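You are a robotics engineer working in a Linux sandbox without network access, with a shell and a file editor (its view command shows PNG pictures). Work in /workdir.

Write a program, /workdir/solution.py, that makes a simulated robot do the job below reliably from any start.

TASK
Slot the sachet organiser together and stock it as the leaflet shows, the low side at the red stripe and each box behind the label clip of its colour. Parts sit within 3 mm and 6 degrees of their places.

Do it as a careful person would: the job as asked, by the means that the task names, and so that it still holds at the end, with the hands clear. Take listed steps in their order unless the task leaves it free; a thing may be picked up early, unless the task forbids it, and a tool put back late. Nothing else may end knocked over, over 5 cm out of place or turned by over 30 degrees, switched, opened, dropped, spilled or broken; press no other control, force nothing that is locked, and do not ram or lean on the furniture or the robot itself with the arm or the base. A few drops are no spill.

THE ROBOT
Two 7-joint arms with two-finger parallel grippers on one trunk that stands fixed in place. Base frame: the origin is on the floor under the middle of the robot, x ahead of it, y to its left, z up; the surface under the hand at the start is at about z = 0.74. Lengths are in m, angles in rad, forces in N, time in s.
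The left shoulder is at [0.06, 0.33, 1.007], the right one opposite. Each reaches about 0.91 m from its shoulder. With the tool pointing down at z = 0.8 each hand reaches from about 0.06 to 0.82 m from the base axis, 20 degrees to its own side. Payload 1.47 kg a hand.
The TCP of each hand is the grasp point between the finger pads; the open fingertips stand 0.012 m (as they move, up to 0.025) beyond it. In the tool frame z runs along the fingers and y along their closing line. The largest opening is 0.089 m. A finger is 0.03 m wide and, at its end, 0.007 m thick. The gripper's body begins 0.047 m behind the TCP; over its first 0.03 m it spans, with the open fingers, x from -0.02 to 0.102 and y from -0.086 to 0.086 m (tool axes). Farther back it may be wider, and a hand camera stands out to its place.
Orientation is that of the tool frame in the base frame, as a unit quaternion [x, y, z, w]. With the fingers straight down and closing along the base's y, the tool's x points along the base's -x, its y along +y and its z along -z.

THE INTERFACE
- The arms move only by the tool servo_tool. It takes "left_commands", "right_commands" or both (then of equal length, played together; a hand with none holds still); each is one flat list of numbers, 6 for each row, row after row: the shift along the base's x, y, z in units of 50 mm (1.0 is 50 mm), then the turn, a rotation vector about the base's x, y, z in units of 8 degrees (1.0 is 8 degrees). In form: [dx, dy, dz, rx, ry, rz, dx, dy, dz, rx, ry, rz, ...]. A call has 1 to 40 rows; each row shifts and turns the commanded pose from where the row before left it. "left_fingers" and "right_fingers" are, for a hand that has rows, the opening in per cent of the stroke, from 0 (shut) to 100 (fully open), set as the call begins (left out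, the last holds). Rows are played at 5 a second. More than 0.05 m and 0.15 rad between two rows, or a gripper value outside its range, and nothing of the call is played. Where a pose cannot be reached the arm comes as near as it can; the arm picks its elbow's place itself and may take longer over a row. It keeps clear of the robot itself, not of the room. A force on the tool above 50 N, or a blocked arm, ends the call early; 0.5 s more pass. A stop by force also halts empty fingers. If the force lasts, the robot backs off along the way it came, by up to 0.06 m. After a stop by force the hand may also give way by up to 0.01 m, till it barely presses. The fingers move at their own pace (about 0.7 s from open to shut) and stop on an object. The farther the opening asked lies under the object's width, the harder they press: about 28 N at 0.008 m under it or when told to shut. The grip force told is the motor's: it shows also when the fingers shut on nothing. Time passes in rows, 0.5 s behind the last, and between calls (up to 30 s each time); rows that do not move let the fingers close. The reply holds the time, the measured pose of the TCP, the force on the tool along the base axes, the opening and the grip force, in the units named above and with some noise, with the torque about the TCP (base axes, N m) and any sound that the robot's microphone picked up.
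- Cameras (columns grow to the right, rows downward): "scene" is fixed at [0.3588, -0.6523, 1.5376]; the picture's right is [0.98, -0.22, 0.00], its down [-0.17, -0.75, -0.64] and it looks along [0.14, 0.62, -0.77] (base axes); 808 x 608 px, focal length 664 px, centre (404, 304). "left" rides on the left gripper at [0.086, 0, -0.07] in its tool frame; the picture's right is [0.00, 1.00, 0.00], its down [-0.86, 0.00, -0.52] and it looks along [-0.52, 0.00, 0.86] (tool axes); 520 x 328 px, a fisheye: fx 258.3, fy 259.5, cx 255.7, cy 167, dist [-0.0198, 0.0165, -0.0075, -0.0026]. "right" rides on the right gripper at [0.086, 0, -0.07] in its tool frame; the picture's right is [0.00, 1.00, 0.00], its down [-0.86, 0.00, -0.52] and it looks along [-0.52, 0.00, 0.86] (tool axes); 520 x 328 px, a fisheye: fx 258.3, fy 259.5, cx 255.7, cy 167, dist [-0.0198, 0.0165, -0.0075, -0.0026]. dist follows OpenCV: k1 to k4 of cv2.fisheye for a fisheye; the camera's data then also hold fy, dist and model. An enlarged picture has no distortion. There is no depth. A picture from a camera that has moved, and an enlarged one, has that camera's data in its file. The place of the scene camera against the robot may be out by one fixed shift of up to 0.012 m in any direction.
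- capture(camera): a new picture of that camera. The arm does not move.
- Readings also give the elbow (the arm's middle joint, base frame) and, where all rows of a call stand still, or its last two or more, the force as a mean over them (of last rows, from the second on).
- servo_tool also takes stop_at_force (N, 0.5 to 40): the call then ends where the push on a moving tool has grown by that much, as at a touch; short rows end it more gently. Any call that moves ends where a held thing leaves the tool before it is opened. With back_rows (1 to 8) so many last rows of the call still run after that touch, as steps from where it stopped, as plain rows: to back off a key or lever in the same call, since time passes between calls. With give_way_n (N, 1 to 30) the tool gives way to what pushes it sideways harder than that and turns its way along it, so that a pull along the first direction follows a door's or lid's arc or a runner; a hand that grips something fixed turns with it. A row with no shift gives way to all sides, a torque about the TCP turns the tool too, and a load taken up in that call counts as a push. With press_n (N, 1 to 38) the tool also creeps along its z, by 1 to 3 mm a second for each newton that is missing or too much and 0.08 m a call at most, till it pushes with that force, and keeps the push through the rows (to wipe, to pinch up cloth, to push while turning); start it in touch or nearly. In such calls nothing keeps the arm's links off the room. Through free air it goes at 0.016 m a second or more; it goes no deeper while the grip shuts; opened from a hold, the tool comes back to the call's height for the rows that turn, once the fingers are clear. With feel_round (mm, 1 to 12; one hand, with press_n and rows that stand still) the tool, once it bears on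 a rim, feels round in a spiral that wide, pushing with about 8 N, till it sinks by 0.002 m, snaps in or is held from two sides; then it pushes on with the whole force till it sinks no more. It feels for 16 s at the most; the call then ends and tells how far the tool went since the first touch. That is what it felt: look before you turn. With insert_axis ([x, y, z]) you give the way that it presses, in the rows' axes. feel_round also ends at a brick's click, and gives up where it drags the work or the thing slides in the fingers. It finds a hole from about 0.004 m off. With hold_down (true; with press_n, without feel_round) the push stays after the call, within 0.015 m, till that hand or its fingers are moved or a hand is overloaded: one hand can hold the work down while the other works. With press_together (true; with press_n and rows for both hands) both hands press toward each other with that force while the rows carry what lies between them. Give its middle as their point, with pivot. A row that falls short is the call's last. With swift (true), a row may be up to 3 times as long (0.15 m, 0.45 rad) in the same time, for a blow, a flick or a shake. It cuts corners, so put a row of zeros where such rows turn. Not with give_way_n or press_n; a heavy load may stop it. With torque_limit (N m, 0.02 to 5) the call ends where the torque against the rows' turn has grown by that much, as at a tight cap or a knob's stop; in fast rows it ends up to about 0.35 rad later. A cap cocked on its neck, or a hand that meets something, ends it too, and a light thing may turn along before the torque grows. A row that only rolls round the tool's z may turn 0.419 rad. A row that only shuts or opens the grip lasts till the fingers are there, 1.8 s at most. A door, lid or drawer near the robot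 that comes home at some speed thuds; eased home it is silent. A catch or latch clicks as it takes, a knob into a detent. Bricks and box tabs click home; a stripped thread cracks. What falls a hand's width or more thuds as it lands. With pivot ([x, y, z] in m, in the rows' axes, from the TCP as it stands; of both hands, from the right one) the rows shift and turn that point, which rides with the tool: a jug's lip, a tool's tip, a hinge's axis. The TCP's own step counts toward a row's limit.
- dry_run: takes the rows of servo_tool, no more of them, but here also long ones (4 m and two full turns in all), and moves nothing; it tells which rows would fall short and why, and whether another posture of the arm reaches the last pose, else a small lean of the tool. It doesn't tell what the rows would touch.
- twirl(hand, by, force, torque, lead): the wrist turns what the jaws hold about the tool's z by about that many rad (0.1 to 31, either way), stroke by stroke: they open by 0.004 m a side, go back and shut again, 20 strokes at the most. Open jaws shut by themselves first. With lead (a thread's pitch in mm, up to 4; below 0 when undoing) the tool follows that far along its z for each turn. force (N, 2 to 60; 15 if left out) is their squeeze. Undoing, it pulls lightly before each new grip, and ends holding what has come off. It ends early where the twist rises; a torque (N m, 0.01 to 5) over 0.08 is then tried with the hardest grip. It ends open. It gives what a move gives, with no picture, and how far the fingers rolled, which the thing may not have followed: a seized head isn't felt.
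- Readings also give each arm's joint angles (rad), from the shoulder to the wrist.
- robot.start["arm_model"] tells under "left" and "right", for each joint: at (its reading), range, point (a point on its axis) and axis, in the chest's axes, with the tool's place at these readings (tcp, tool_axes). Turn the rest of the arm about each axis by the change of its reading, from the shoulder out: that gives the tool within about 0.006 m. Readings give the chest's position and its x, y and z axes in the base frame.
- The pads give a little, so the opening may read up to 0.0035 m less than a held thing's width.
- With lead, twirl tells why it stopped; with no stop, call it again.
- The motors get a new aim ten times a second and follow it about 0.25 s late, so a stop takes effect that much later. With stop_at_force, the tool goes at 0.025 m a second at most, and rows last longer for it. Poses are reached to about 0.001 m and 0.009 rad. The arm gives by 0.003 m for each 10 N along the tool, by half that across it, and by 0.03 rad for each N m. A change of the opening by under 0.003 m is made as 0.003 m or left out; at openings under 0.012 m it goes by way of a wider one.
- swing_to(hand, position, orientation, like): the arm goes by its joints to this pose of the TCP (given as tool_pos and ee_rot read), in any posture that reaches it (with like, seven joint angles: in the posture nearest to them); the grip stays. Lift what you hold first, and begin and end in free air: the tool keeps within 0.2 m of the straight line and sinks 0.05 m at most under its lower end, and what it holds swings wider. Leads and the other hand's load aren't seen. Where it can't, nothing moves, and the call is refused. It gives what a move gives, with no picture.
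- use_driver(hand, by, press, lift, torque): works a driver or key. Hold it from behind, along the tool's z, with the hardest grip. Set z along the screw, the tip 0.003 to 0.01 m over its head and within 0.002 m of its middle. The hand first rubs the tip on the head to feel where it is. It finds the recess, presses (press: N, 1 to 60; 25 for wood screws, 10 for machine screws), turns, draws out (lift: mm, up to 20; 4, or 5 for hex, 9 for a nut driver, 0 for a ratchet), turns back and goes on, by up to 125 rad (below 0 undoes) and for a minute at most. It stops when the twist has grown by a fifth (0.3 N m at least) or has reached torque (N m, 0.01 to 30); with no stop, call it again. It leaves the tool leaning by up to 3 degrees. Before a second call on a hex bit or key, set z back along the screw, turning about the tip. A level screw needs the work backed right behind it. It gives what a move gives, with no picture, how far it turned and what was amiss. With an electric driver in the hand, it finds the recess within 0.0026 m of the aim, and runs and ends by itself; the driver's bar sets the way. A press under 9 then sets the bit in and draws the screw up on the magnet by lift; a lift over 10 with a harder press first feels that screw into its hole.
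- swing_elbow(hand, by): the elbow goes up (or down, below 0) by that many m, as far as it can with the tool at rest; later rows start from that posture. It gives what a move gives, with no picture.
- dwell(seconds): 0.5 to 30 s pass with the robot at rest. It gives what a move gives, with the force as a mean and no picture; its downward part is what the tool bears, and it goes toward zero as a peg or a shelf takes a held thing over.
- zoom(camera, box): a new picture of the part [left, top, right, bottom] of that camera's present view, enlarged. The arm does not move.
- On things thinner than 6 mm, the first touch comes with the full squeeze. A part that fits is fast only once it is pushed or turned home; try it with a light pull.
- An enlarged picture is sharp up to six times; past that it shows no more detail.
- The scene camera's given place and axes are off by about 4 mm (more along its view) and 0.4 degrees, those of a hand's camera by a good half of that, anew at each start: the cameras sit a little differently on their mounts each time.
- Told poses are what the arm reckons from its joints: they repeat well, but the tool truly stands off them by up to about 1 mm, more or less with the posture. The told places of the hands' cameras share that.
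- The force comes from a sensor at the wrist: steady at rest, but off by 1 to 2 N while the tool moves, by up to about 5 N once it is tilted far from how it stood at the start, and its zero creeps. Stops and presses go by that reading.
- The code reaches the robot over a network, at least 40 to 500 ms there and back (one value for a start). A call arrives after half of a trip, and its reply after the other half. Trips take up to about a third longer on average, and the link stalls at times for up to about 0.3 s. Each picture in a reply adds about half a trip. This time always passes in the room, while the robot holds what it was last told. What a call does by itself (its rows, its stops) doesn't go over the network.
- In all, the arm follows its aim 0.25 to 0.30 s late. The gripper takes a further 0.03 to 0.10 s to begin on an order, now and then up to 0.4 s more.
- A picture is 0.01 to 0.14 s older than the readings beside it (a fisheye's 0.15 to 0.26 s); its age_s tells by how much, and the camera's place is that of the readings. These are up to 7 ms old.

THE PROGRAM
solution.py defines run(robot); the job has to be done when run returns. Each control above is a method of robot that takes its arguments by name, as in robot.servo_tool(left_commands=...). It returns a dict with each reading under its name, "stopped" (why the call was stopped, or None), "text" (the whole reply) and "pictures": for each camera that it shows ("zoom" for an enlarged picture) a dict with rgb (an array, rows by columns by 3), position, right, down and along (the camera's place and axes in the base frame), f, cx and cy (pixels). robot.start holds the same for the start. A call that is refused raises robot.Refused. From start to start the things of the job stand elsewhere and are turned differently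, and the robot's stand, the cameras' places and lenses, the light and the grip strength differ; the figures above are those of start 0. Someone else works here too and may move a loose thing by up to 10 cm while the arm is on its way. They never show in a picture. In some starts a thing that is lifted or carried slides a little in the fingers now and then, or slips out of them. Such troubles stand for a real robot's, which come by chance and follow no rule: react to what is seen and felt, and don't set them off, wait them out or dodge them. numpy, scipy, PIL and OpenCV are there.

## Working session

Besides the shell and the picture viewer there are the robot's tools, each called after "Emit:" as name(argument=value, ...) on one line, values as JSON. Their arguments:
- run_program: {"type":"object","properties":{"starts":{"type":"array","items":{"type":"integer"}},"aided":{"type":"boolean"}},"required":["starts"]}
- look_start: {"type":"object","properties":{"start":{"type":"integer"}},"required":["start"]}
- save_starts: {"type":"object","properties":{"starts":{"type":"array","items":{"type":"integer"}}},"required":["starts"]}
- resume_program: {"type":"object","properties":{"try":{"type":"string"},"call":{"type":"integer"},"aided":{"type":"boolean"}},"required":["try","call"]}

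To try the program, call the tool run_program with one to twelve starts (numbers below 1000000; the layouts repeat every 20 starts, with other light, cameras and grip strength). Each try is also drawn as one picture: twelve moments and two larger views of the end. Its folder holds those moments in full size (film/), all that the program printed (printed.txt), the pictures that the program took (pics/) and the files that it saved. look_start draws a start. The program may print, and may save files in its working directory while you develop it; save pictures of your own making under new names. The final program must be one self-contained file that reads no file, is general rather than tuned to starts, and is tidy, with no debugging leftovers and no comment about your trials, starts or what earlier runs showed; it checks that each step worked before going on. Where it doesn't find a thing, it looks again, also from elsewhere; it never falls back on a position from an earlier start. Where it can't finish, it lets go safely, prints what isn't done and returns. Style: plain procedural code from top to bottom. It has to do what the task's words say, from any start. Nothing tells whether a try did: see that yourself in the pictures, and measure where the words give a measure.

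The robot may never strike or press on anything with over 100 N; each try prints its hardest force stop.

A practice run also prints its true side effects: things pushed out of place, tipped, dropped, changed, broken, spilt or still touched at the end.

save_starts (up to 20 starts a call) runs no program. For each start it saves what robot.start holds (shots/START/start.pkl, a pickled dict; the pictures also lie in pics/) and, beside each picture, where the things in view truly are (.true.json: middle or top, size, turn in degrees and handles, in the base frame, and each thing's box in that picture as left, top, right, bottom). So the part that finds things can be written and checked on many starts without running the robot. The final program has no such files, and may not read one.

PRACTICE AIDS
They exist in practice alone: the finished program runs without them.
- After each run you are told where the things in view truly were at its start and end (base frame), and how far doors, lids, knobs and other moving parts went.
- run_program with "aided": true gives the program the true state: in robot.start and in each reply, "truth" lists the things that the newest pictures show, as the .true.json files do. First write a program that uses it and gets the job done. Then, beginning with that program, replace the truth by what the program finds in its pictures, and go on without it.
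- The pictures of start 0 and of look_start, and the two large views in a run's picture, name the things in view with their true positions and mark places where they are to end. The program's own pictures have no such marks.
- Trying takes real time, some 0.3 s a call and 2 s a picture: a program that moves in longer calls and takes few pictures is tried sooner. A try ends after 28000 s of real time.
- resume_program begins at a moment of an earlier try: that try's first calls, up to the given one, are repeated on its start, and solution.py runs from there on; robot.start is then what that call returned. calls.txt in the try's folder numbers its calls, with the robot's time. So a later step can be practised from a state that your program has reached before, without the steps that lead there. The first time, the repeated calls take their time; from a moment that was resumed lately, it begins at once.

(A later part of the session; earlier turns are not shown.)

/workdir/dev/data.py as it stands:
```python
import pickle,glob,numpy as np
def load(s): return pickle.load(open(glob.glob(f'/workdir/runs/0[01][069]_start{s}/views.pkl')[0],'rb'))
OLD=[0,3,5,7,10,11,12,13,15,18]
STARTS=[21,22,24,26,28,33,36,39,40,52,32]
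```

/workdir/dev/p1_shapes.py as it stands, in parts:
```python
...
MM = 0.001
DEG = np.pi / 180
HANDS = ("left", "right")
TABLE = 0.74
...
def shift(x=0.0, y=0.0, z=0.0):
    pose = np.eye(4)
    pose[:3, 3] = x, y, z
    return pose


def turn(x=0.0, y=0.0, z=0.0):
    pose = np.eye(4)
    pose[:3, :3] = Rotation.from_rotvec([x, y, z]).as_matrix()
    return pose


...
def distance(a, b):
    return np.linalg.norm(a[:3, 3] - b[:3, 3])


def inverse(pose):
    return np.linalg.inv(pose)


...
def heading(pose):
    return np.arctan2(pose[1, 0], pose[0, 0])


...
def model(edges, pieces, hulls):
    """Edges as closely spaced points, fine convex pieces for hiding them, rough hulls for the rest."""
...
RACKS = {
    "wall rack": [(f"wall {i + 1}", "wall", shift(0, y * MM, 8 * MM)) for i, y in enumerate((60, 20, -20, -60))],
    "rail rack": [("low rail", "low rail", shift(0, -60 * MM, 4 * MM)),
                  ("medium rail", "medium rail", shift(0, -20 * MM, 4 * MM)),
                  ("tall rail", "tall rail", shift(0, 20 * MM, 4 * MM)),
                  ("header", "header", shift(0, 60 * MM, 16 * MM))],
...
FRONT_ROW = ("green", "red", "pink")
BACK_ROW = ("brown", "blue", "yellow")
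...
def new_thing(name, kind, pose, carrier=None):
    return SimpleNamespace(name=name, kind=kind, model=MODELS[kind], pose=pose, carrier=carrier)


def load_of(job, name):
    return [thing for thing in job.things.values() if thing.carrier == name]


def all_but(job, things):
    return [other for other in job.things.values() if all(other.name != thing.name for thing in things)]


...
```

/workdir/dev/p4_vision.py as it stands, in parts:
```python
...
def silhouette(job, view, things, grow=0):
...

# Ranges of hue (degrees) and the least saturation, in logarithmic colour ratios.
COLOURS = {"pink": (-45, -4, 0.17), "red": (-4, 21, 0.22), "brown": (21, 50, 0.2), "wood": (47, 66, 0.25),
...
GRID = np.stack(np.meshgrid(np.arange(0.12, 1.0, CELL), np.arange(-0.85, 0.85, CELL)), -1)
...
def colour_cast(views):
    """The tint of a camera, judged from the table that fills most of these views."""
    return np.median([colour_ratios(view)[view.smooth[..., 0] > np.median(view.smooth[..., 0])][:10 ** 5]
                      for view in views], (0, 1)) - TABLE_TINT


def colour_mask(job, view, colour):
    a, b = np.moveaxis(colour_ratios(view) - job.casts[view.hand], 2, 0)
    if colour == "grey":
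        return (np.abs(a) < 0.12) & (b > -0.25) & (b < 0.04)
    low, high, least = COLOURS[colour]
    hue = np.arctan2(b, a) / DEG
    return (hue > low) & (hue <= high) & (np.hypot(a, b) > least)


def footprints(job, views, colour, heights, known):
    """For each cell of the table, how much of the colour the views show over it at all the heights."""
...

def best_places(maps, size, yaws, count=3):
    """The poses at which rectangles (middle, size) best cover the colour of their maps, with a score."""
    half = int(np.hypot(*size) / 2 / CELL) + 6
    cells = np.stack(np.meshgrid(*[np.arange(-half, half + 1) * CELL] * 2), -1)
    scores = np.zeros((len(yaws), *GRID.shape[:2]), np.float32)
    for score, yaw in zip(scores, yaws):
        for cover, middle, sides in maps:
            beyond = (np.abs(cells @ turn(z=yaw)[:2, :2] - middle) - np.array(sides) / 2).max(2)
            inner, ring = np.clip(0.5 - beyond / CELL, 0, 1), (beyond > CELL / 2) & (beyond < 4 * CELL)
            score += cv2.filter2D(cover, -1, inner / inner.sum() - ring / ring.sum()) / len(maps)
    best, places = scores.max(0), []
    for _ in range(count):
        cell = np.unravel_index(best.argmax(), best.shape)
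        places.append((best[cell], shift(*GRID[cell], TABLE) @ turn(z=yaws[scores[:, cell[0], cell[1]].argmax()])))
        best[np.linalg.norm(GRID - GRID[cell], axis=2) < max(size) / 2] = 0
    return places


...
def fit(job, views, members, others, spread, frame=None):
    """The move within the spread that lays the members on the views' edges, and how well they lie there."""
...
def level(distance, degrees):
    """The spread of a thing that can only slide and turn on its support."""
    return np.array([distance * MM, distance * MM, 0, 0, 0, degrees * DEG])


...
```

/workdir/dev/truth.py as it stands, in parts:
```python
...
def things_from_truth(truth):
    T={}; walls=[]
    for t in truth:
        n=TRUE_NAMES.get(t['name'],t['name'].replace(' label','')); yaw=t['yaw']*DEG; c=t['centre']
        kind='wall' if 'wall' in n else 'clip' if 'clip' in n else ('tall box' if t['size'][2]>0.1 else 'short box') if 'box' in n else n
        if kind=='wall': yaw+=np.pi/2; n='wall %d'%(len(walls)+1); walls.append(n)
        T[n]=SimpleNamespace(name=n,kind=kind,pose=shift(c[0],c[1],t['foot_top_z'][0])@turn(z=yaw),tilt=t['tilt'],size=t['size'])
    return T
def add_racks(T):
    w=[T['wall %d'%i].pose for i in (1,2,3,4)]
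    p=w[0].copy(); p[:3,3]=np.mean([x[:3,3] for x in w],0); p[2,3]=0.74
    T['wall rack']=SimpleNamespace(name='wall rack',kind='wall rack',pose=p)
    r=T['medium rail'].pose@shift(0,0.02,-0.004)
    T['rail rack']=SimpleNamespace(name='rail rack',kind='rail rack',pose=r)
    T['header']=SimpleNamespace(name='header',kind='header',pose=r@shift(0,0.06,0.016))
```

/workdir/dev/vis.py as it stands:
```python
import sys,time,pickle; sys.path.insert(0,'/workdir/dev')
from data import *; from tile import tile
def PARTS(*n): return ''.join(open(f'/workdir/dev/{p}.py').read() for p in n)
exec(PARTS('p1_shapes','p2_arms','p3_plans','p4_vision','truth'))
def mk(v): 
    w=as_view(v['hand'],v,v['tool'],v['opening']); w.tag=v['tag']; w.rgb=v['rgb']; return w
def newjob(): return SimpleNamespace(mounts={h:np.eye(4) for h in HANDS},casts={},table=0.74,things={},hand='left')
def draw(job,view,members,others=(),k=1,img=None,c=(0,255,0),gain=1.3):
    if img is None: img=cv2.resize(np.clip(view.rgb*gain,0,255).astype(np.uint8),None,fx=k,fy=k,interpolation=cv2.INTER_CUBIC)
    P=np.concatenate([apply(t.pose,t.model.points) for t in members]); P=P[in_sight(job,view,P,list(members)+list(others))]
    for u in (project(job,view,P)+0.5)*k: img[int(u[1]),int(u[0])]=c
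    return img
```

```bash
cd /workdir; python3 - <<'E'
s=open('dev/p4_vision.py').read()
a=s.index('# Ranges of hue'); b=s.index('CELL = ')
s=s[:a]+'''# Ranges of hue (degrees), with the saturation that belongs to a patch and the one that makes it sure.
COLOURS = {"pink": (-50, -5, 0.1, 0.25), "red": (-5, 21, 0.12, 0.35), "brown": (21, 50, 0.17, 0.22),
           "wood": (47, 68, 0.25, 0.3), "yellow": (64, 100, 0.35, 0.55), "green": (108, 160, 0.12, 0.32),
           "blue": (-145, -95, 0.12, 0.3)}
TABLE_TINT = np.array([0.05, 0.14])
'''+s[b:]
s=s.replace('''    low, high, least = COLOURS[colour]
    hue = np.arctan2(b, a) / DEG
    return (hue > low) & (hue <= high) & (np.hypot(a, b) > least)
''','''    low, high, pale, sure = COLOURS[colour]
    hue = np.arctan2(b, a) / DEG
    depth = np.hypot(a, b) * (hue > low) * (hue <= high) * (view.smooth.max(2) > 18)
    labels = cv2.connectedComponents(cv2.morphologyEx(np.uint8(depth > pale), cv2.MORPH_CLOSE, np.ones((5, 5))))[1]
    return np.isin(labels, labels[cv2.erode(np.uint8(depth > sure), np.ones((3, 3))) > 0])
''')
s+='''

# ---------------------------------------------------------------- knowing where things are

NOWHERE = shift(9, 0, TABLE)
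SURE = 0.3


def all_things():
    things = [new_thing(name, name, NOWHERE) for name in ("base", "rail rack", "wall rack")]
    things += [new_thing(name, kind, NOWHERE @ place, rack) for rack in RACKS for name, kind, place in RACKS[rack]]
    for colour in BACK_ROW + FRONT_ROW:
        things.append(new_thing(f"{colour} box", "tall box" if colour in BACK_ROW else "short box", NOWHERE))
    things += [new_thing(f"{colour} clip", "clip", NOWHERE) for colour in BACK_ROW + FRONT_ROW]
    return {thing.name: thing for thing in things}


def colour_of(thing):
    word = thing.name.split()[0]
    return word if word in COLOURS else None


def colour_share(job, views, thing, others):
    """How much of the thing's outline in the views is filled with its colour."""
    inside = [silhouette(job, view, [thing]) & ~silhouette(job, view, [view.gripper, *others]) for view in views]
    hits = sum(colour_mask(job, view, colour_of(thing))[mask].sum() for view, mask in zip(views, inside))
    return hits / (np.sum(inside) + 20)


def guesses(job, views, thing, others):
    """The poses on the table at which the views show something of the thing's colour and size."""
    *size, height = np.ptp(thing.model.corners, axis=0)
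    if colour_of(thing):
        cover = footprints(job, views, colour_of(thing), [2 * MM, 0.8 * height], others)
        return best_places([(cover, (0, 0), size)], size, np.arange(0, 180, 10) * DEG)
    if thing.name == "base":
        grey, red = (footprints(job, views, colour, [height], others) for colour in ("grey", "red"))
        return best_places([(grey, (0, 0), size), (red, (0, -0.075), (0.2, 0.006))], size, np.arange(0, 360, 4) * DEG)
    cover = cv2.dilate(footprints(job, views, "wood", [height], others), np.ones((3, 3)))
    places = best_places([(cover, (0, 0), size)], size, np.arange(0, 180, 6) * DEG)
    return [place @ turn(z=quarter * np.pi / 2) for place in places for quarter in range(4)]


def try_pose(job, views, members, others, pose):
    """Fits a thing with its load from the given pose on: how sure the result is, and the move to it."""
    start = pose @ inverse(members[0].pose)
    moved = [new_thing(member.name, member.kind, start @ member.pose) for member in members]
    change, merit = fit(job, views, moved, others, level(10, 20) if colour_of(members[0]) else level(18, 9))
    if colour_of(members[0]):
        moved[0].pose = change @ moved[0].pose
        merit *= min(colour_share(job, views, moved[0], others) / 0.6, 1)
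    return merit, change @ start


def locate(job, views, thing):
    """Looks for a thing where it was, and else anywhere in the views; tells whether it was found."""
    members = [thing, *load_of(job, thing.name)]
    others = all_but(job, members)
    tries = [try_pose(job, views, members, others, thing.pose)]
    if tries[0][0] < SURE + 0.15:
        for pose in guesses(job, views, thing, others):
            tries.append(try_pose(job, views, members, others, pose))
    merit, change = max(tries, key=lambda result: result[0])
    if merit > SURE:
        for member in members:
            member.pose = change @ member.pose
    return merit > SURE
'''
s=s.replace('''"""The poses at which rectangles (middle, size) best cover the colour of their maps, with a score."""''','''"""The poses at which rectangles best cover the colour of their maps, given as (map, middle, sides)."""''')
s=s.replace('''    for _ in range(count):
        cell = np.unravel_index(best.argmax(), best.shape)
        places.append((best[cell], shift(*GRID[cell], TABLE) @ turn(z=yaws[scores[:, cell[0], cell[1]].argmax()])))
        best[np.linalg.norm(GRID - GRID[cell], axis=2) < max(size) / 2] = 0
''','''    enough = max(0.6 * best.max(), 0.08)
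    while len(places) < 3 and best.max() > enough:
        row, column = np.unravel_index(best.argmax(), best.shape)
        places.append(shift(*GRID[row, column], TABLE) @ turn(z=yaws[scores[:, row, column].argmax()]))
        best[np.linalg.norm(GRID - GRID[row, column], axis=2) < max(size) / 2] = 0
''').replace(', yaws, count=3)',', yaws)')
open('dev/p4_vision.py','w').write(s)
E
cat > dev/t_find.py <<'E'
exec(open('/workdir/dev/vis.py').read())
_tp=try_pose; M=[]
def try_pose(*a):
    r=_tp(*a); M.append(r[0]); return r
for s in [int(x) for x in sys.argv[1:]] or STARTS:
    d=load(s); T=things_from_truth(d['start']['truth']); add_racks(T); job=newjob(); t0=time.time()
    T['wall rack'].pose=T['wall rack'].pose
    V=[mk(v) for v in d['views'] if v['tag']=='survey']; job.things=all_things(); out=[]
    for h in HANDS: job.casts[h]=colour_cast([v for v in V if v.hand==h])
    for n,t in job.things.items():
        if t.carrier: continue
        M.clear(); ok=locate(job,V,t); m=sorted(M)[::-1]+[0]; e=''
        if n in T:
            sym=180 if colour_of(t) else 360
            e=(distance(T[n].pose,t.pose)/MM,((heading(t.pose)-heading(T[n].pose))/DEG+sym/2)%sym-sym/2)
            e='(%.0f,%.0f)'%e if e[0]>7 or abs(e[1])>5 else ''
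        out.append('%s%s%.0f/%.0f%s'%(n[:2] if n[:2]!='ba' else 'B','' if ok else '!!',m[0]*100,m[1]*100,e))
    print(s,' '.join(out),'%.0fs'%(time.time()-t0),flush=True)
    pickle.dump({n:(t.kind,t.pose,t.carrier) for n,t in job.things.items()},open(f'/tmp/lay{s%20}.pkl','wb'))
E
(python3 dev/t_find.py 21 22 24 26 28 33 36 39 40 52 32 > /tmp/a.txt 2>&1 & python3 dev/t_find.py 3 5 7 15 18 10 11 > /tmp/b.txt 2>&1; wait; cat /tmp/a.txt /tmp/b.txt)
```

```text
21 B76/0 ra45/33 wa38/35(45,0) br60/0 bl58/0 ye59/0 gr52/0 re58/0 pi42/0 br51/0 bl51/0 ye66/0 gr60/17 re51/20 pi64/0 29s
22 B51/0 ra43/31 wa53/33 br59/0 bl59/0 ye58/0 gr50/0 re74/0 pi52/0 br59/0 bl39/0 ye44/0 gr55/0 re58/0 pi49/0 25s
24 B47/0 ra!!28/17(8344,84) wa33/16(37,-0) br59/0 bl57/0 ye61/0 gr!!7/0(8534,-89) re66/0 pi!!29/5(8527,27) br33/0 bl49/0 ye41/0 gr47/27 re53/0 pi33/33 31s
26 B45/0 ra!!25/21(8317,113) wa33/20 br50/0 bl64/0 ye58/0 gr74/0 re42/0 pi74/0 br32/0 bl43/0 ye34/0 gr44/17 re42/0 pi41/0 32s
28 B57/0 ra!!28/18(8357,103) wa40/25(40,0) br58/0 bl56/0 ye59/26 gr55/0 re57/0 pi45/11 br42/0 bl48/0 ye46/0 gr44/0 re51/0 pi45/0 27s
33 B65/0 ra37/27 wa41/21(42,-0) br57/0 bl31/0 ye64/0 gr39/18(7,-2) re63/0 pi!!0/0(8687,79) br60/0 bl62/0 ye62/0 gr69/0 re65/29 pi53/48 21s
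36 B45/0 ra!!28/21(8401,86) wa31/19(42,-0) br61/0 bl63/0 ye47/0 gr59/0 re39/0(736,11) pi!!0/0(8583,60) br42/3 bl56/0 ye43/0 gr38/0 re47/30 pi59/0 27s
39 B52/0 ra30/19 wa42/38(39,0) br66/0 bl42/0 ye71/0 gr43/0(2,11) re60/47 pi46/21 br60/0 bl51/0 ye43/0 gr62/0 re69/0 pi39/0(1,10) 24s
40 B51/0 ra31/18(39,-180) wa47/43(40,0) br56/0 bl60/0 ye59/0 gr58/2 re67/0 pi49/0 br42/0 bl49/0 ye38/0 gr35/1 re44/10(1,8) pi47/0 24s
52 B63/0 ra!!26/18(8311,104) wa38/22(38,0) br41/0 bl65/0 ye56/0 gr39/1 re65/58 pi!!1/0(8536,32) br58/0 bl53/0 ye55/0 gr53/0 re56/23 pi47/0 27s
32 B45/0 ra!!24/17(8311,104) wa36/19(36,1) br43/0 bl62/0 ye46/0 gr!!4/3(8560,2) re64/0 pi!!4/2(8536,32) br45/0 bl45/0 ye34/0 gr37/5 re35/0 pi42/0 25s
3 B48/0 ra30/21 wa43/41(40,-0) br66/0 bl46/0 ye60/0 gr41/15 re!!19/17(8682,72) pi62/0 br53/13 bl!!26/0 ye74/0 gr52/0 re55/28 pi!!26/0(8700,63) 18s
5 B57/0 ra41/28 wa51/28 br53/0 bl57/0 ye63/0 gr!!24/19(8683,87) re57/0 pi31/6 br56/0 bl55/0 ye43/0 gr69/0 re47/11 pi32/0 14s
7 B50/0 ra38/25 wa50/27 br63/0 bl60/0 ye53/0 gr!!13/11(8702,-69) re37/3 pi!!16/9(8635,-86) br69/0 bl45/0 ye44/0 gr60/25 re73/0 pi34/22 17s
15 B41/0 ra38/26 wa44/29 br45/0 bl45/0 ye56/0 gr!!25/5(8557,-59) re48/41 pi!!8/8(8627,62) br52/0 bl45/0 ye39/0 gr39/34 re57/27 pi47/7 17s
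18 B71/0 ra34/26 wa58/31 br57/0 bl67/0 ye57/0 gr!!14/4(8730,88) re59/0 pi35/6 br55/0 bl50/0 ye53/0 gr61/34 re59/0 pi65/0 16s
10 B51/0 ra!!22/14(8353,91) wa33/22(40,-0) br57/0 bl62/0 ye50/0 gr65/0 re66/0 pi55/0 br49/0 bl55/0 ye47/0 gr46/0 re48/0 pi50/0 19s
11 B47/0 ra!!28/21(8369,111) wa55/30 br87/0 bl52/0 ye53/0 gr63/22 re58/0(10,1) pi35/0 br45/0 bl51/0 ye43/0 gr37/0(2,-9) re65/0 pi56/0 17s
```

```bash
cd /workdir; ls; ls dev; cat dev/build.sh; cat dev/p1_shapes.py dev/p2_arms.py 2>/dev/null || find . -name 'p1_shapes*'
```

```text
dev
pics
runs
shots
solution.py
start0
basic.py
build.sh
data.py
meas.py
p1_shapes.py
p2_arms.py
p3_plans.py
p4_vision.py
t_cal.py
t_col.py
t_find.py
t_plan.py
tile.py
truth.py
vis.py
x1.py
x2.py
x3.py
#!/bin/sh
cd /workdir/dev; cat p1_shapes.py p2_arms.py p3_plans.py p4_vision.py "$@" > ../solution.py; cd ..; python3 -c "import runpy; runpy.run_path('solution.py')" && wc -l solution.py
"""Slots the sachet organiser together and stocks it, in the order of its leaflet.

Every thing is a small 3D model whose edges are fitted to pictures from the hand cameras.
Poses are 4 x 4 matrices in the robot's base frame. A model's origin is the middle of its
underside, its x runs along it and the fingers normally close along its y.
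"""
from functools import cache
from itertools import product
from types import SimpleNamespace

import cv2
import numpy as np
from scipy.spatial import ConvexHull
from scipy.spatial.transform import Rotation

MM = 0.001
DEG = np.pi / 180
HANDS = ("left", "right")
TABLE = 0.74


# ---------------------------------------------------------------- poses

def shift(x=0.0, y=0.0, z=0.0):
    pose = np.eye(4)
    pose[:3, 3] = x, y, z
    return pose


def turn(x=0.0, y=0.0, z=0.0):
    pose = np.eye(4)
    pose[:3, :3] = Rotation.from_rotvec([x, y, z]).as_matrix()
    return pose


def nudge(step):
    """The pose of a shift (first three numbers) and a turn (last three)."""
    return shift(*step[:3]) @ turn(*step[3:])


def difference(a, b):
    """The nudge that takes pose a to pose b, in a's own axes."""
    between = inverse(a) @ b
    return np.r_[between[:3, 3], Rotation.from_matrix(between[:3, :3]).as_rotvec()]


def distance(a, b):
    return np.linalg.norm(a[:3, 3] - b[:3, 3])


def inverse(pose):
    return np.linalg.inv(pose)


def apply(pose, points):
    return points @ pose[:3, :3].T + pose[:3, 3]


def unit(vectors):
    return vectors / np.maximum(np.linalg.norm(vectors, axis=-1, keepdims=True), 1e-12)


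def heading(pose):
    return np.arctan2(pose[1, 0], pose[0, 0])


def wrap(angle):
    return (angle + np.pi) % (2 * np.pi) - np.pi


def pointing_down(yaw, lean=0.0):
    """Fingers down with the camera on the side of yaw; a positive lean raises the camera."""
    return turn(z=yaw) @ turn(x=np.pi) @ turn(y=lean)


# ---------------------------------------------------------------- models (drawn in mm)

SLOTS_X = (-106.5, -35.5, 35.5, 106.5)
CELLS_X = (-71.0, 0.0, 71.0)
RAILS_Y = (-57.0, 0.0, 57.0)
RAIL_HEIGHTS = (50.0, 68.0, 86.0)
BASE_TOP = 14.0
TAB = 8.0
RECESS = 5.0
CLIP_SLOT, HEADER_SLOT = 13.0, 23.0


def block(x, y, z):
    return np.array([(i, j, k) for i in x for j in y for k in z], float)


def planes_of(corners):
    """The faces of a convex solid as rows (normal, offset), padded to eight; inside is negative."""
    faces = np.unique(np.round(ConvexHull(corners).equations, 6) + 0.0, axis=0)
    return np.resize(faces, (8, 4))


def model(edges, pieces, hulls):
    """Edges as closely spaced points, fine convex pieces for hiding them, rough hulls for the rest."""
    points, directions = [], []
    for a, b in np.array(edges, float):
        length = np.linalg.norm(b - a)
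        count = max(2, int(length / 3))
        if length > 2.5:
            points += [a + (b - a) * t for t in np.linspace(1.2 / length, 1 - 1.2 / length, count)]
            directions += [(b - a) / length] * count
    return SimpleNamespace(
        points=np.array(points) * MM, directions=np.array(directions),
        pieces=np.array([planes_of(piece * MM) for piece in pieces]),
        hulls=np.array([planes_of(hull * MM) for hull in hulls]),
        corners=np.concatenate(hulls) * MM)


def outline(x, y, z, corner=0.0):
    """The straight sides of a level rectangle with rounded corners."""
    return ([[(x[0] + corner, j, z), (x[1] - corner, j, z)] for j in y]
            + [[(i, y[0] + corner, z), (i, y[1] - corner, z)] for i in x])


def block_edges(corners):
    return [[corners[i], corners[i + step]] for step in (1, 2, 4) for i in range(8) if not i & step]


def plate_model(under, over, hull):
    """A 5 mm plate between two profiles of (x, z) points, both drawn from left to right."""
    ring = under + over[::-1]
    edges = [[(x, -2.5, z), (x, 2.5, z)] for x, z in ring]
    for (x0, z0), (x1, z1) in zip(ring, ring[1:] + ring[:1]):
        edges += [[(x0, y, z0), (x1, y, z1)] for y in (-2.5, 2.5)]
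    cuts = sorted({x for x, _ in ring})
    pieces = []
    for left, right in zip(cuts, cuts[1:]):
        pieces.append(np.array([
            (x, y, np.interp(x, *np.transpose(profile)))
            for x in (left + 0.01, right - 0.01) for y in (-2.5, 2.5) for profile in (under, over)]))
    return model(edges, pieces, [np.array([(x, y, z) for x, z in hull for y in (-2.5, 2.5)], float)])


def notch(x, width, floor, rim):
    """Profile points of a notch with a 2 mm lead-in; rim gives the edge's height at an x."""
    a, b = x - width / 2, x + width / 2
    lead = 2 * np.sign(floor - rim(x))
    return [(a - 2, rim(a - 2)), (a, rim(a) + lead), (a, floor),
            (b, floor), (b, rim(b) + lead), (b + 2, rim(b + 2))]


def wall_top(x):
    return TAB + 68 + x * 18 / 57


def wall_model():
    under = [(-70, TAB), (-40, TAB), (-40, 1.5), (-38.5, 0), (38.5, 0), (40, 1.5), (40, TAB), (70, TAB)]
    over = [(-70, wall_top(-70) - 2), (-68, wall_top(-68))]
    for x, height in zip(RAILS_Y, RAIL_HEIGHTS):
        over += notch(x, 6, TAB + height / 2 - 0.5, wall_top)
    over += [(68, wall_top(68)), (70, wall_top(70) - 2)]
    return plate_model(under, over, [(-70, 0), (70, 0), (70, wall_top(68)), (-70, wall_top(-70))])


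def rail_model(height, recesses, width):
    under, over = [(-120, 2), (-118, 0)], [(-120, height - 2), (-118, height)]
    for x in SLOTS_X:
        under += notch(x, 6, height / 2 + 0.5, lambda _: 0)
    for x in recesses:
        over += notch(x, width, height - RECESS, lambda _: height)
    under += [(118, 0), (120, 2)]
    over += [(118, height), (120, height - 2)]
    return plate_model(under, over, [(-120, 0), (120, 0), (120, height), (-120, height)])


def blocks_model(*blocks):
    return model([edge for corners in blocks for edge in block_edges(corners)], blocks, blocks)


def box_model(body, height):
    """A carton; the sachets that stand out of it hide things but give no edges."""
    solids = [block((-28, 28), (-20, 20), (0, body)), block((-26, 26), (-18, 18), (body, height))]
    return model(block_edges(solids[0]), solids, solids)


def board_model(length, width, height, marks=()):
    x, y = (-length / 2, length / 2), (-width / 2, width / 2)
    solids = [block(x, y, (0, height))]
    return model(outline(x, y, height, 6) + list(marks), solids, solids)


def base_model():
    marks = outline((-100, 100), (-78, -72), BASE_TOP)[1:]
    for x in SLOTS_X:
        marks += outline((x - 4.4, x + 4.4), (-41.9, 41.9), BASE_TOP)
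        marks += outline((x - 2.9, x + 2.9), (-40.4, 40.4), BASE_TOP - 1.5)
    base = board_model(250, 160, BASE_TOP, marks)
    base.pieces[:, :, 3] += 1.5 * MM
    return base


def fingertip(opening):
    """How far the fingertips stand beyond the TCP; they move out as the fingers close."""
    return np.sqrt((55 * MM) ** 2 - (opening / 2 - 9 * MM) ** 2) - 30 * MM


@cache
def gripper_model(opening):
    """The gripper in its tool frame, for an opening in whole mm."""
    pad, tip = opening / 2, fingertip(opening * MM) / MM
    finger = [block((-16, 16), (pad, pad + 7), (tip - 42, tip)),
              block((-9, 9), (pad, pad + 13.5), (tip - 46, tip - 8)),
              block((-19, 19), (0, pad + 34), (-75, tip - 44))]
    rest = [block((-38, 38), (-52, 52), (-150, -60)), block((38, 104), (-19, 19), (-110, -56)),
            block((-50, 50), (-50, 50), (-260, -150))]
    return blocks_model(*finger, *[corners * (1, -1, 1) for corners in finger], *rest)


MODELS = {
    "base": base_model(),
    "wall rack": board_model(110, 160, 16),
    "rail rack": board_model(256, 156, 16),
    "wall": wall_model(),
    "low rail": rail_model(RAIL_HEIGHTS[0], CELLS_X, 35.4),
    "medium rail": rail_model(RAIL_HEIGHTS[1], CELLS_X, 35.4),
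    "tall rail": rail_model(RAIL_HEIGHTS[2], (0,), 61.4),
    "header": blocks_model(block((-30, 30), (-6, 6), (0, 30)), block((-70, 70), (-2.5, 2.5), (30, 75))),
    "clip": blocks_model(block((-17, 17), (-6, 6), (0, 22))),
    "short box": box_model(60, 75),
    "tall box": box_model(90, 113),
}

# What the two racks hold, and where.
RACKS = {
    "wall rack": [(f"wall {i + 1}", "wall", shift(0, y * MM, 8 * MM)) for i, y in enumerate((60, 20, -20, -60))],
    "rail rack": [("low rail", "low rail", shift(0, -60 * MM, 4 * MM)),
                  ("medium rail", "medium rail", shift(0, -20 * MM, 4 * MM)),
                  ("tall rail", "tall rail", shift(0, 20 * MM, 4 * MM)),
                  ("header", "header", shift(0, 60 * MM, 16 * MM))],
}

# The leaflet's plan, left to right as seen from the red stripe.
FRONT_ROW = ("green", "red", "pink")
BACK_ROW = ("brown", "blue", "yellow")


def seats():
    """Every part's place on the base, in the order of the leaflet's steps."""
    places = {f"slot {i + 1}": shift(x * MM, 0, (BASE_TOP - TAB) * MM) @ turn(z=np.pi / 2)
              for i, x in enumerate(SLOTS_X)}
    for size, y in zip(("tall", "medium", "low"), RAILS_Y[::-1]):
        places[f"{size} rail"] = shift(0, y * MM, BASE_TOP * MM)
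    for colours, y, height in zip((FRONT_ROW, BACK_ROW), RAILS_Y, RAIL_HEIGHTS):
        for colour, x in zip(colours, CELLS_X):
            places[f"{colour} clip"] = shift(x * MM, y * MM, (BASE_TOP + height - RECESS - CLIP_SLOT) * MM)
    places["header"] = shift(0, RAILS_Y[2] * MM, (BASE_TOP + RAIL_HEIGHTS[2] - RECESS - HEADER_SLOT) * MM)
    for colours, y in ((BACK_ROW, RAILS_Y[2] / 2), (FRONT_ROW, RAILS_Y[0] / 2)):
        for i in (1, 0, 2):
            places[f"{colours[i]} box"] = shift(CELLS_X[i] * MM, y * MM, BASE_TOP * MM)
    return places


SEATS = seats()


def new_thing(name, kind, pose, carrier=None):
    return SimpleNamespace(name=name, kind=kind, model=MODELS[kind], pose=pose, carrier=carrier)


def load_of(job, name):
    return [thing for thing in job.things.values() if thing.carrier == name]


def all_but(job, things):
    return [other for other in job.things.values() if all(other.name != thing.name for thing in things)]


def corners_of(thing):
    return apply(thing.pose, thing.model.corners)


# ---------------------------------------------------------------- the arms

SHOULDERS = {"left": np.array([0.06, 0.33, 1.007]), "right": np.array([0.06, -0.33, 1.007])}
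SIDES = {"left": 1, "right": -1}
OTHER = {"left": "right", "right": "left"}
UPPER_ARM, UPPER_ARM_KINK = np.hypot(0.293, 0.0525), np.arctan2(0.0525, 0.293)
FOREARM, FOREARM_KINK = np.hypot(0.3425, 0.0775), np.arctan2(0.0775, 0.3425)
WRIST_OFFSET, WRIST_TO_TCP = 0.076, 0.2468
LONGEST_SPAN = 0.644
STROKE = 0.089


def dot(a, b):
    return np.sum(a * b, -1)


def angle_about(axis, a, b):
    return np.arctan2(dot(np.cross(a, b), axis), dot(a, b))


def posture(hand, tools):
    """Joint angles with the elbow on top, and the span from shoulder to wrist, for tool poses."""
    side, along = tools[..., :3, 0], tools[..., :3, 2]
    wrist = tools[..., :3, 3] - WRIST_TO_TCP * along - SHOULDERS[hand]
    forearm = unit(wrist * (1, 1, 0))
    for _ in range(6):
        offset = unit(forearm - along * dot(forearm, along)[..., None])
        x, y, z = np.moveaxis(wrist - WRIST_OFFSET * offset, -1, 0)
        azimuth, span = np.arctan2(y, x), np.sqrt(x * x + y * y + z * z)
        bend = np.arccos(np.clip((span ** 2 - UPPER_ARM ** 2 - FOREARM ** 2) / (2 * UPPER_ARM * FOREARM), -1, 1))
        lift = (np.arctan2(np.hypot(x, y), z) - UPPER_ARM_KINK
                - np.arctan2(FOREARM * np.sin(bend), UPPER_ARM + FOREARM * np.cos(bend)))
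        elbow = bend + UPPER_ARM_KINK + FOREARM_KINK
        level = np.sin(lift + elbow)
        forearm = np.stack([level * np.cos(azimuth), level * np.sin(azimuth), np.cos(lift + elbow)], -1)
    across = np.stack([-np.sin(azimuth), np.cos(azimuth), 0 * azimuth], -1)
    mirror = -SIDES[hand]
    return np.stack([mirror * azimuth, lift, 0 * lift, elbow,
                     mirror * angle_about(forearm, across, np.cross(forearm, along)),
                     np.arccos(np.clip(dot(forearm, along), -1, 1)),
                     mirror * angle_about(along, offset, side)], -1), span


def strain(hand, tools):
    """How near tool poses come to the arm's limits: 0 is easy, over 1 is out of reach."""
    angles, span = posture(hand, tools)
    joints = np.abs(np.moveaxis(angles, -1, 0))
    limits = [(span, 0.58, LONGEST_SPAN), (span, 0.26, 0.17), (joints[0], 1.3, 2.0), (joints[4], 1.2, 2.6),
              (joints[5], 0.7, 0.3), (joints[5], 2.3, 2.8), (joints[6], 2.3, 2.9)]
    return np.max([np.maximum((value - easy) / (limit - easy), 0) for value, easy, limit in limits], 0)


def eased(hand, tool, span=0.63, most=40):
    """The pose, tipped outward about the TCP by as few degrees as bring it within the span."""
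    axis = np.cross(unit((tool[:3, 3] - SHOULDERS[hand]) * (1, 1, 0)), (0, 0, 1))
    tools = np.repeat(tool[None], 21, 0)
    tools[:, :3, :3] = Rotation.from_rotvec(np.outer(np.linspace(0, most * DEG, 21), axis)).as_matrix() @ tool[:3, :3]
    return tools[np.argmin(np.maximum(posture(hand, tools)[1], span))]


def tool_pose(job, hand):
    pose = shift(*job.reply[f"{hand}_tool_pos"])
    pose[:3, :3] = Rotation.from_quat(job.reply[f"{hand}_ee_rot"]).as_matrix()
    return pose


def opening_of(job, hand):
    return job.reply[f"{hand}_width"]


def follow(job, hand, path, opening=None, force=None):
    """Goes along the poses in straight rows, or until it feels the force; tells whether it got there."""
    rows = []
    for start, goal in zip([job.aims[hand], *path], path):
        way = goal[:3, 3] - start[:3, 3]
        twist = Rotation.from_matrix(goal[:3, :3] @ start[:3, :3].T).as_rotvec()
        count = int(max(np.linalg.norm(way) / 0.04, np.linalg.norm(twist) / 0.14)) + 1
        rows += [np.r_[way / 0.05, twist / (8 * DEG)] / count] * count
    options = {} if force is None else {"stop_at_force": force}
    if opening is not None:
        options[f"{hand}_fingers"] = float(np.clip(100 * opening / STROKE, 0, 100))
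    for first in range(0, len(rows), 40):
        job.reply = job.robot.servo_tool(**{f"{hand}_commands": np.ravel(rows[first:first + 40]).tolist()}, **options)
        if job.reply["stopped"]:
            break
    arrived = not job.reply["stopped"] and distance(tool_pose(job, hand), path[-1]) < 10 * MM
    job.aims[hand] = path[-1] if arrived else tool_pose(job, hand)
    return arrived


def move(job, hand, goal, opening=None, force=None):
    return follow(job, hand, [goal], opening, force)


def set_fingers(job, hand, opening):
    move(job, hand, job.aims[hand], opening)


def swing(job, hand, goal):
    """Goes to the goal by the joints, which also puts the elbow back on top."""
    angles = np.clip(posture(hand, goal)[0], -3.05, 3.05)
    try:
        job.reply = job.robot.swing_to(hand=hand, position=goal[:3, 3].tolist(), like=angles.tolist(),
                                       orientation=Rotation.from_matrix(goal[:3, :3]).as_quat().tolist())
    except job.robot.Refused:
        return follow(job, hand, glide(hand, job.aims[hand], goal))
    job.aims[hand] = tool_pose(job, hand) if job.reply["stopped"] else goal
    return not job.reply["stopped"]


def glide(hand, start, goal):
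    """A straight path between two poses that turns the way round that the wrist allows."""
    spin = wrap(heading(goal @ inverse(start)))
    paths = []
    for angle in (spin, spin - 2 * np.pi * np.sign(spin)):
        rest = difference(start, turn(z=-angle) @ goal)[3:]
        count = int(max(distance(start, goal) / 0.035, (abs(angle) + np.linalg.norm(rest)) / 0.12)) + 1
        path = np.array([turn(z=t * angle) @ start @ turn(*t * rest) for t in np.arange(1, count + 1) / count])
        path[:, :3, 3] = np.linspace(start[:3, 3], goal[:3, 3], count + 1)[1:]
        paths.append([eased(hand, pose) for pose in path[:-1]] + [goal])
    return min(paths, key=lambda path: np.abs(np.diff(posture(hand, np.array([start, *path]))[0][:, 6])).sum())


def skyline(job, start, goal, reach, without=()):
    """The height of the tallest thing within reach of the line between two poses."""
    line = np.linspace(start[:2, 3], goal[:2, 3], 20)
    tops = [TABLE]
    for thing in all_but(job, without):
        points = np.r_[corners_of(thing), apply(thing.pose, thing.model.points[::5])]
        near = np.linalg.norm(points[:, None, :2] - line, axis=2).min(1) < reach
        tops.append(corners_of(thing)[:, 2].max() if near.any() else TABLE)
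    return max(tops)


def at_height(pose, z):
    return shift(z=max(z - pose[2, 3], 0)) @ pose


def rise(job, hand, z):
    if job.aims[hand][2, 3] < z - 5 * MM:
        move(job, hand, eased(hand, at_height(job.aims[hand], z)))


def park(job, hand):
    rest = shift(0.25, 0.62 * SIDES[hand], 1.08) @ pointing_down(SIDES[hand])
    if distance(job.aims[hand], rest) > 0.02:
        rise(job, hand, skyline(job, job.aims[hand], rest, 0.2) + 0.07)
        swing(job, hand, rest)


def go_to(job, hand, goal, opening=STROKE):
    """Brings an empty hand over everything to the goal, with the other arm out of the way."""
    park(job, OTHER[hand])
    job.hand = hand
    z = skyline(job, job.aims[hand], goal, 0.2) + 0.07
    rise(job, hand, z)
    swing(job, hand, eased(hand, at_height(goal, z)))
    if goal[2, 3] < z or abs(opening_of(job, hand) - opening) > 4 * MM:
        move(job, hand, eased(hand, goal), opening)


def carry(job, hand, part, grip, goal):
    """Lifts the held part just over everything on its way and brings the tool to the goal."""
    start = job.aims[hand]
    hanging = apply(inverse(grip), part.model.corners)
    floor = skyline(job, start, goal, np.linalg.norm(hanging, axis=1).max() + 0.03, [part]) + 0.02
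    ends = [start, goal]
    for _ in range(3):
        ends = [eased(hand, shift(z=max(floor - apply(end, hanging)[:, 2].min(), 0)) @ end) for end in ends]
    return follow(job, hand, [shift(z=0.02) @ start, ends[0], *glide(hand, *ends), eased(hand, goal)])
```

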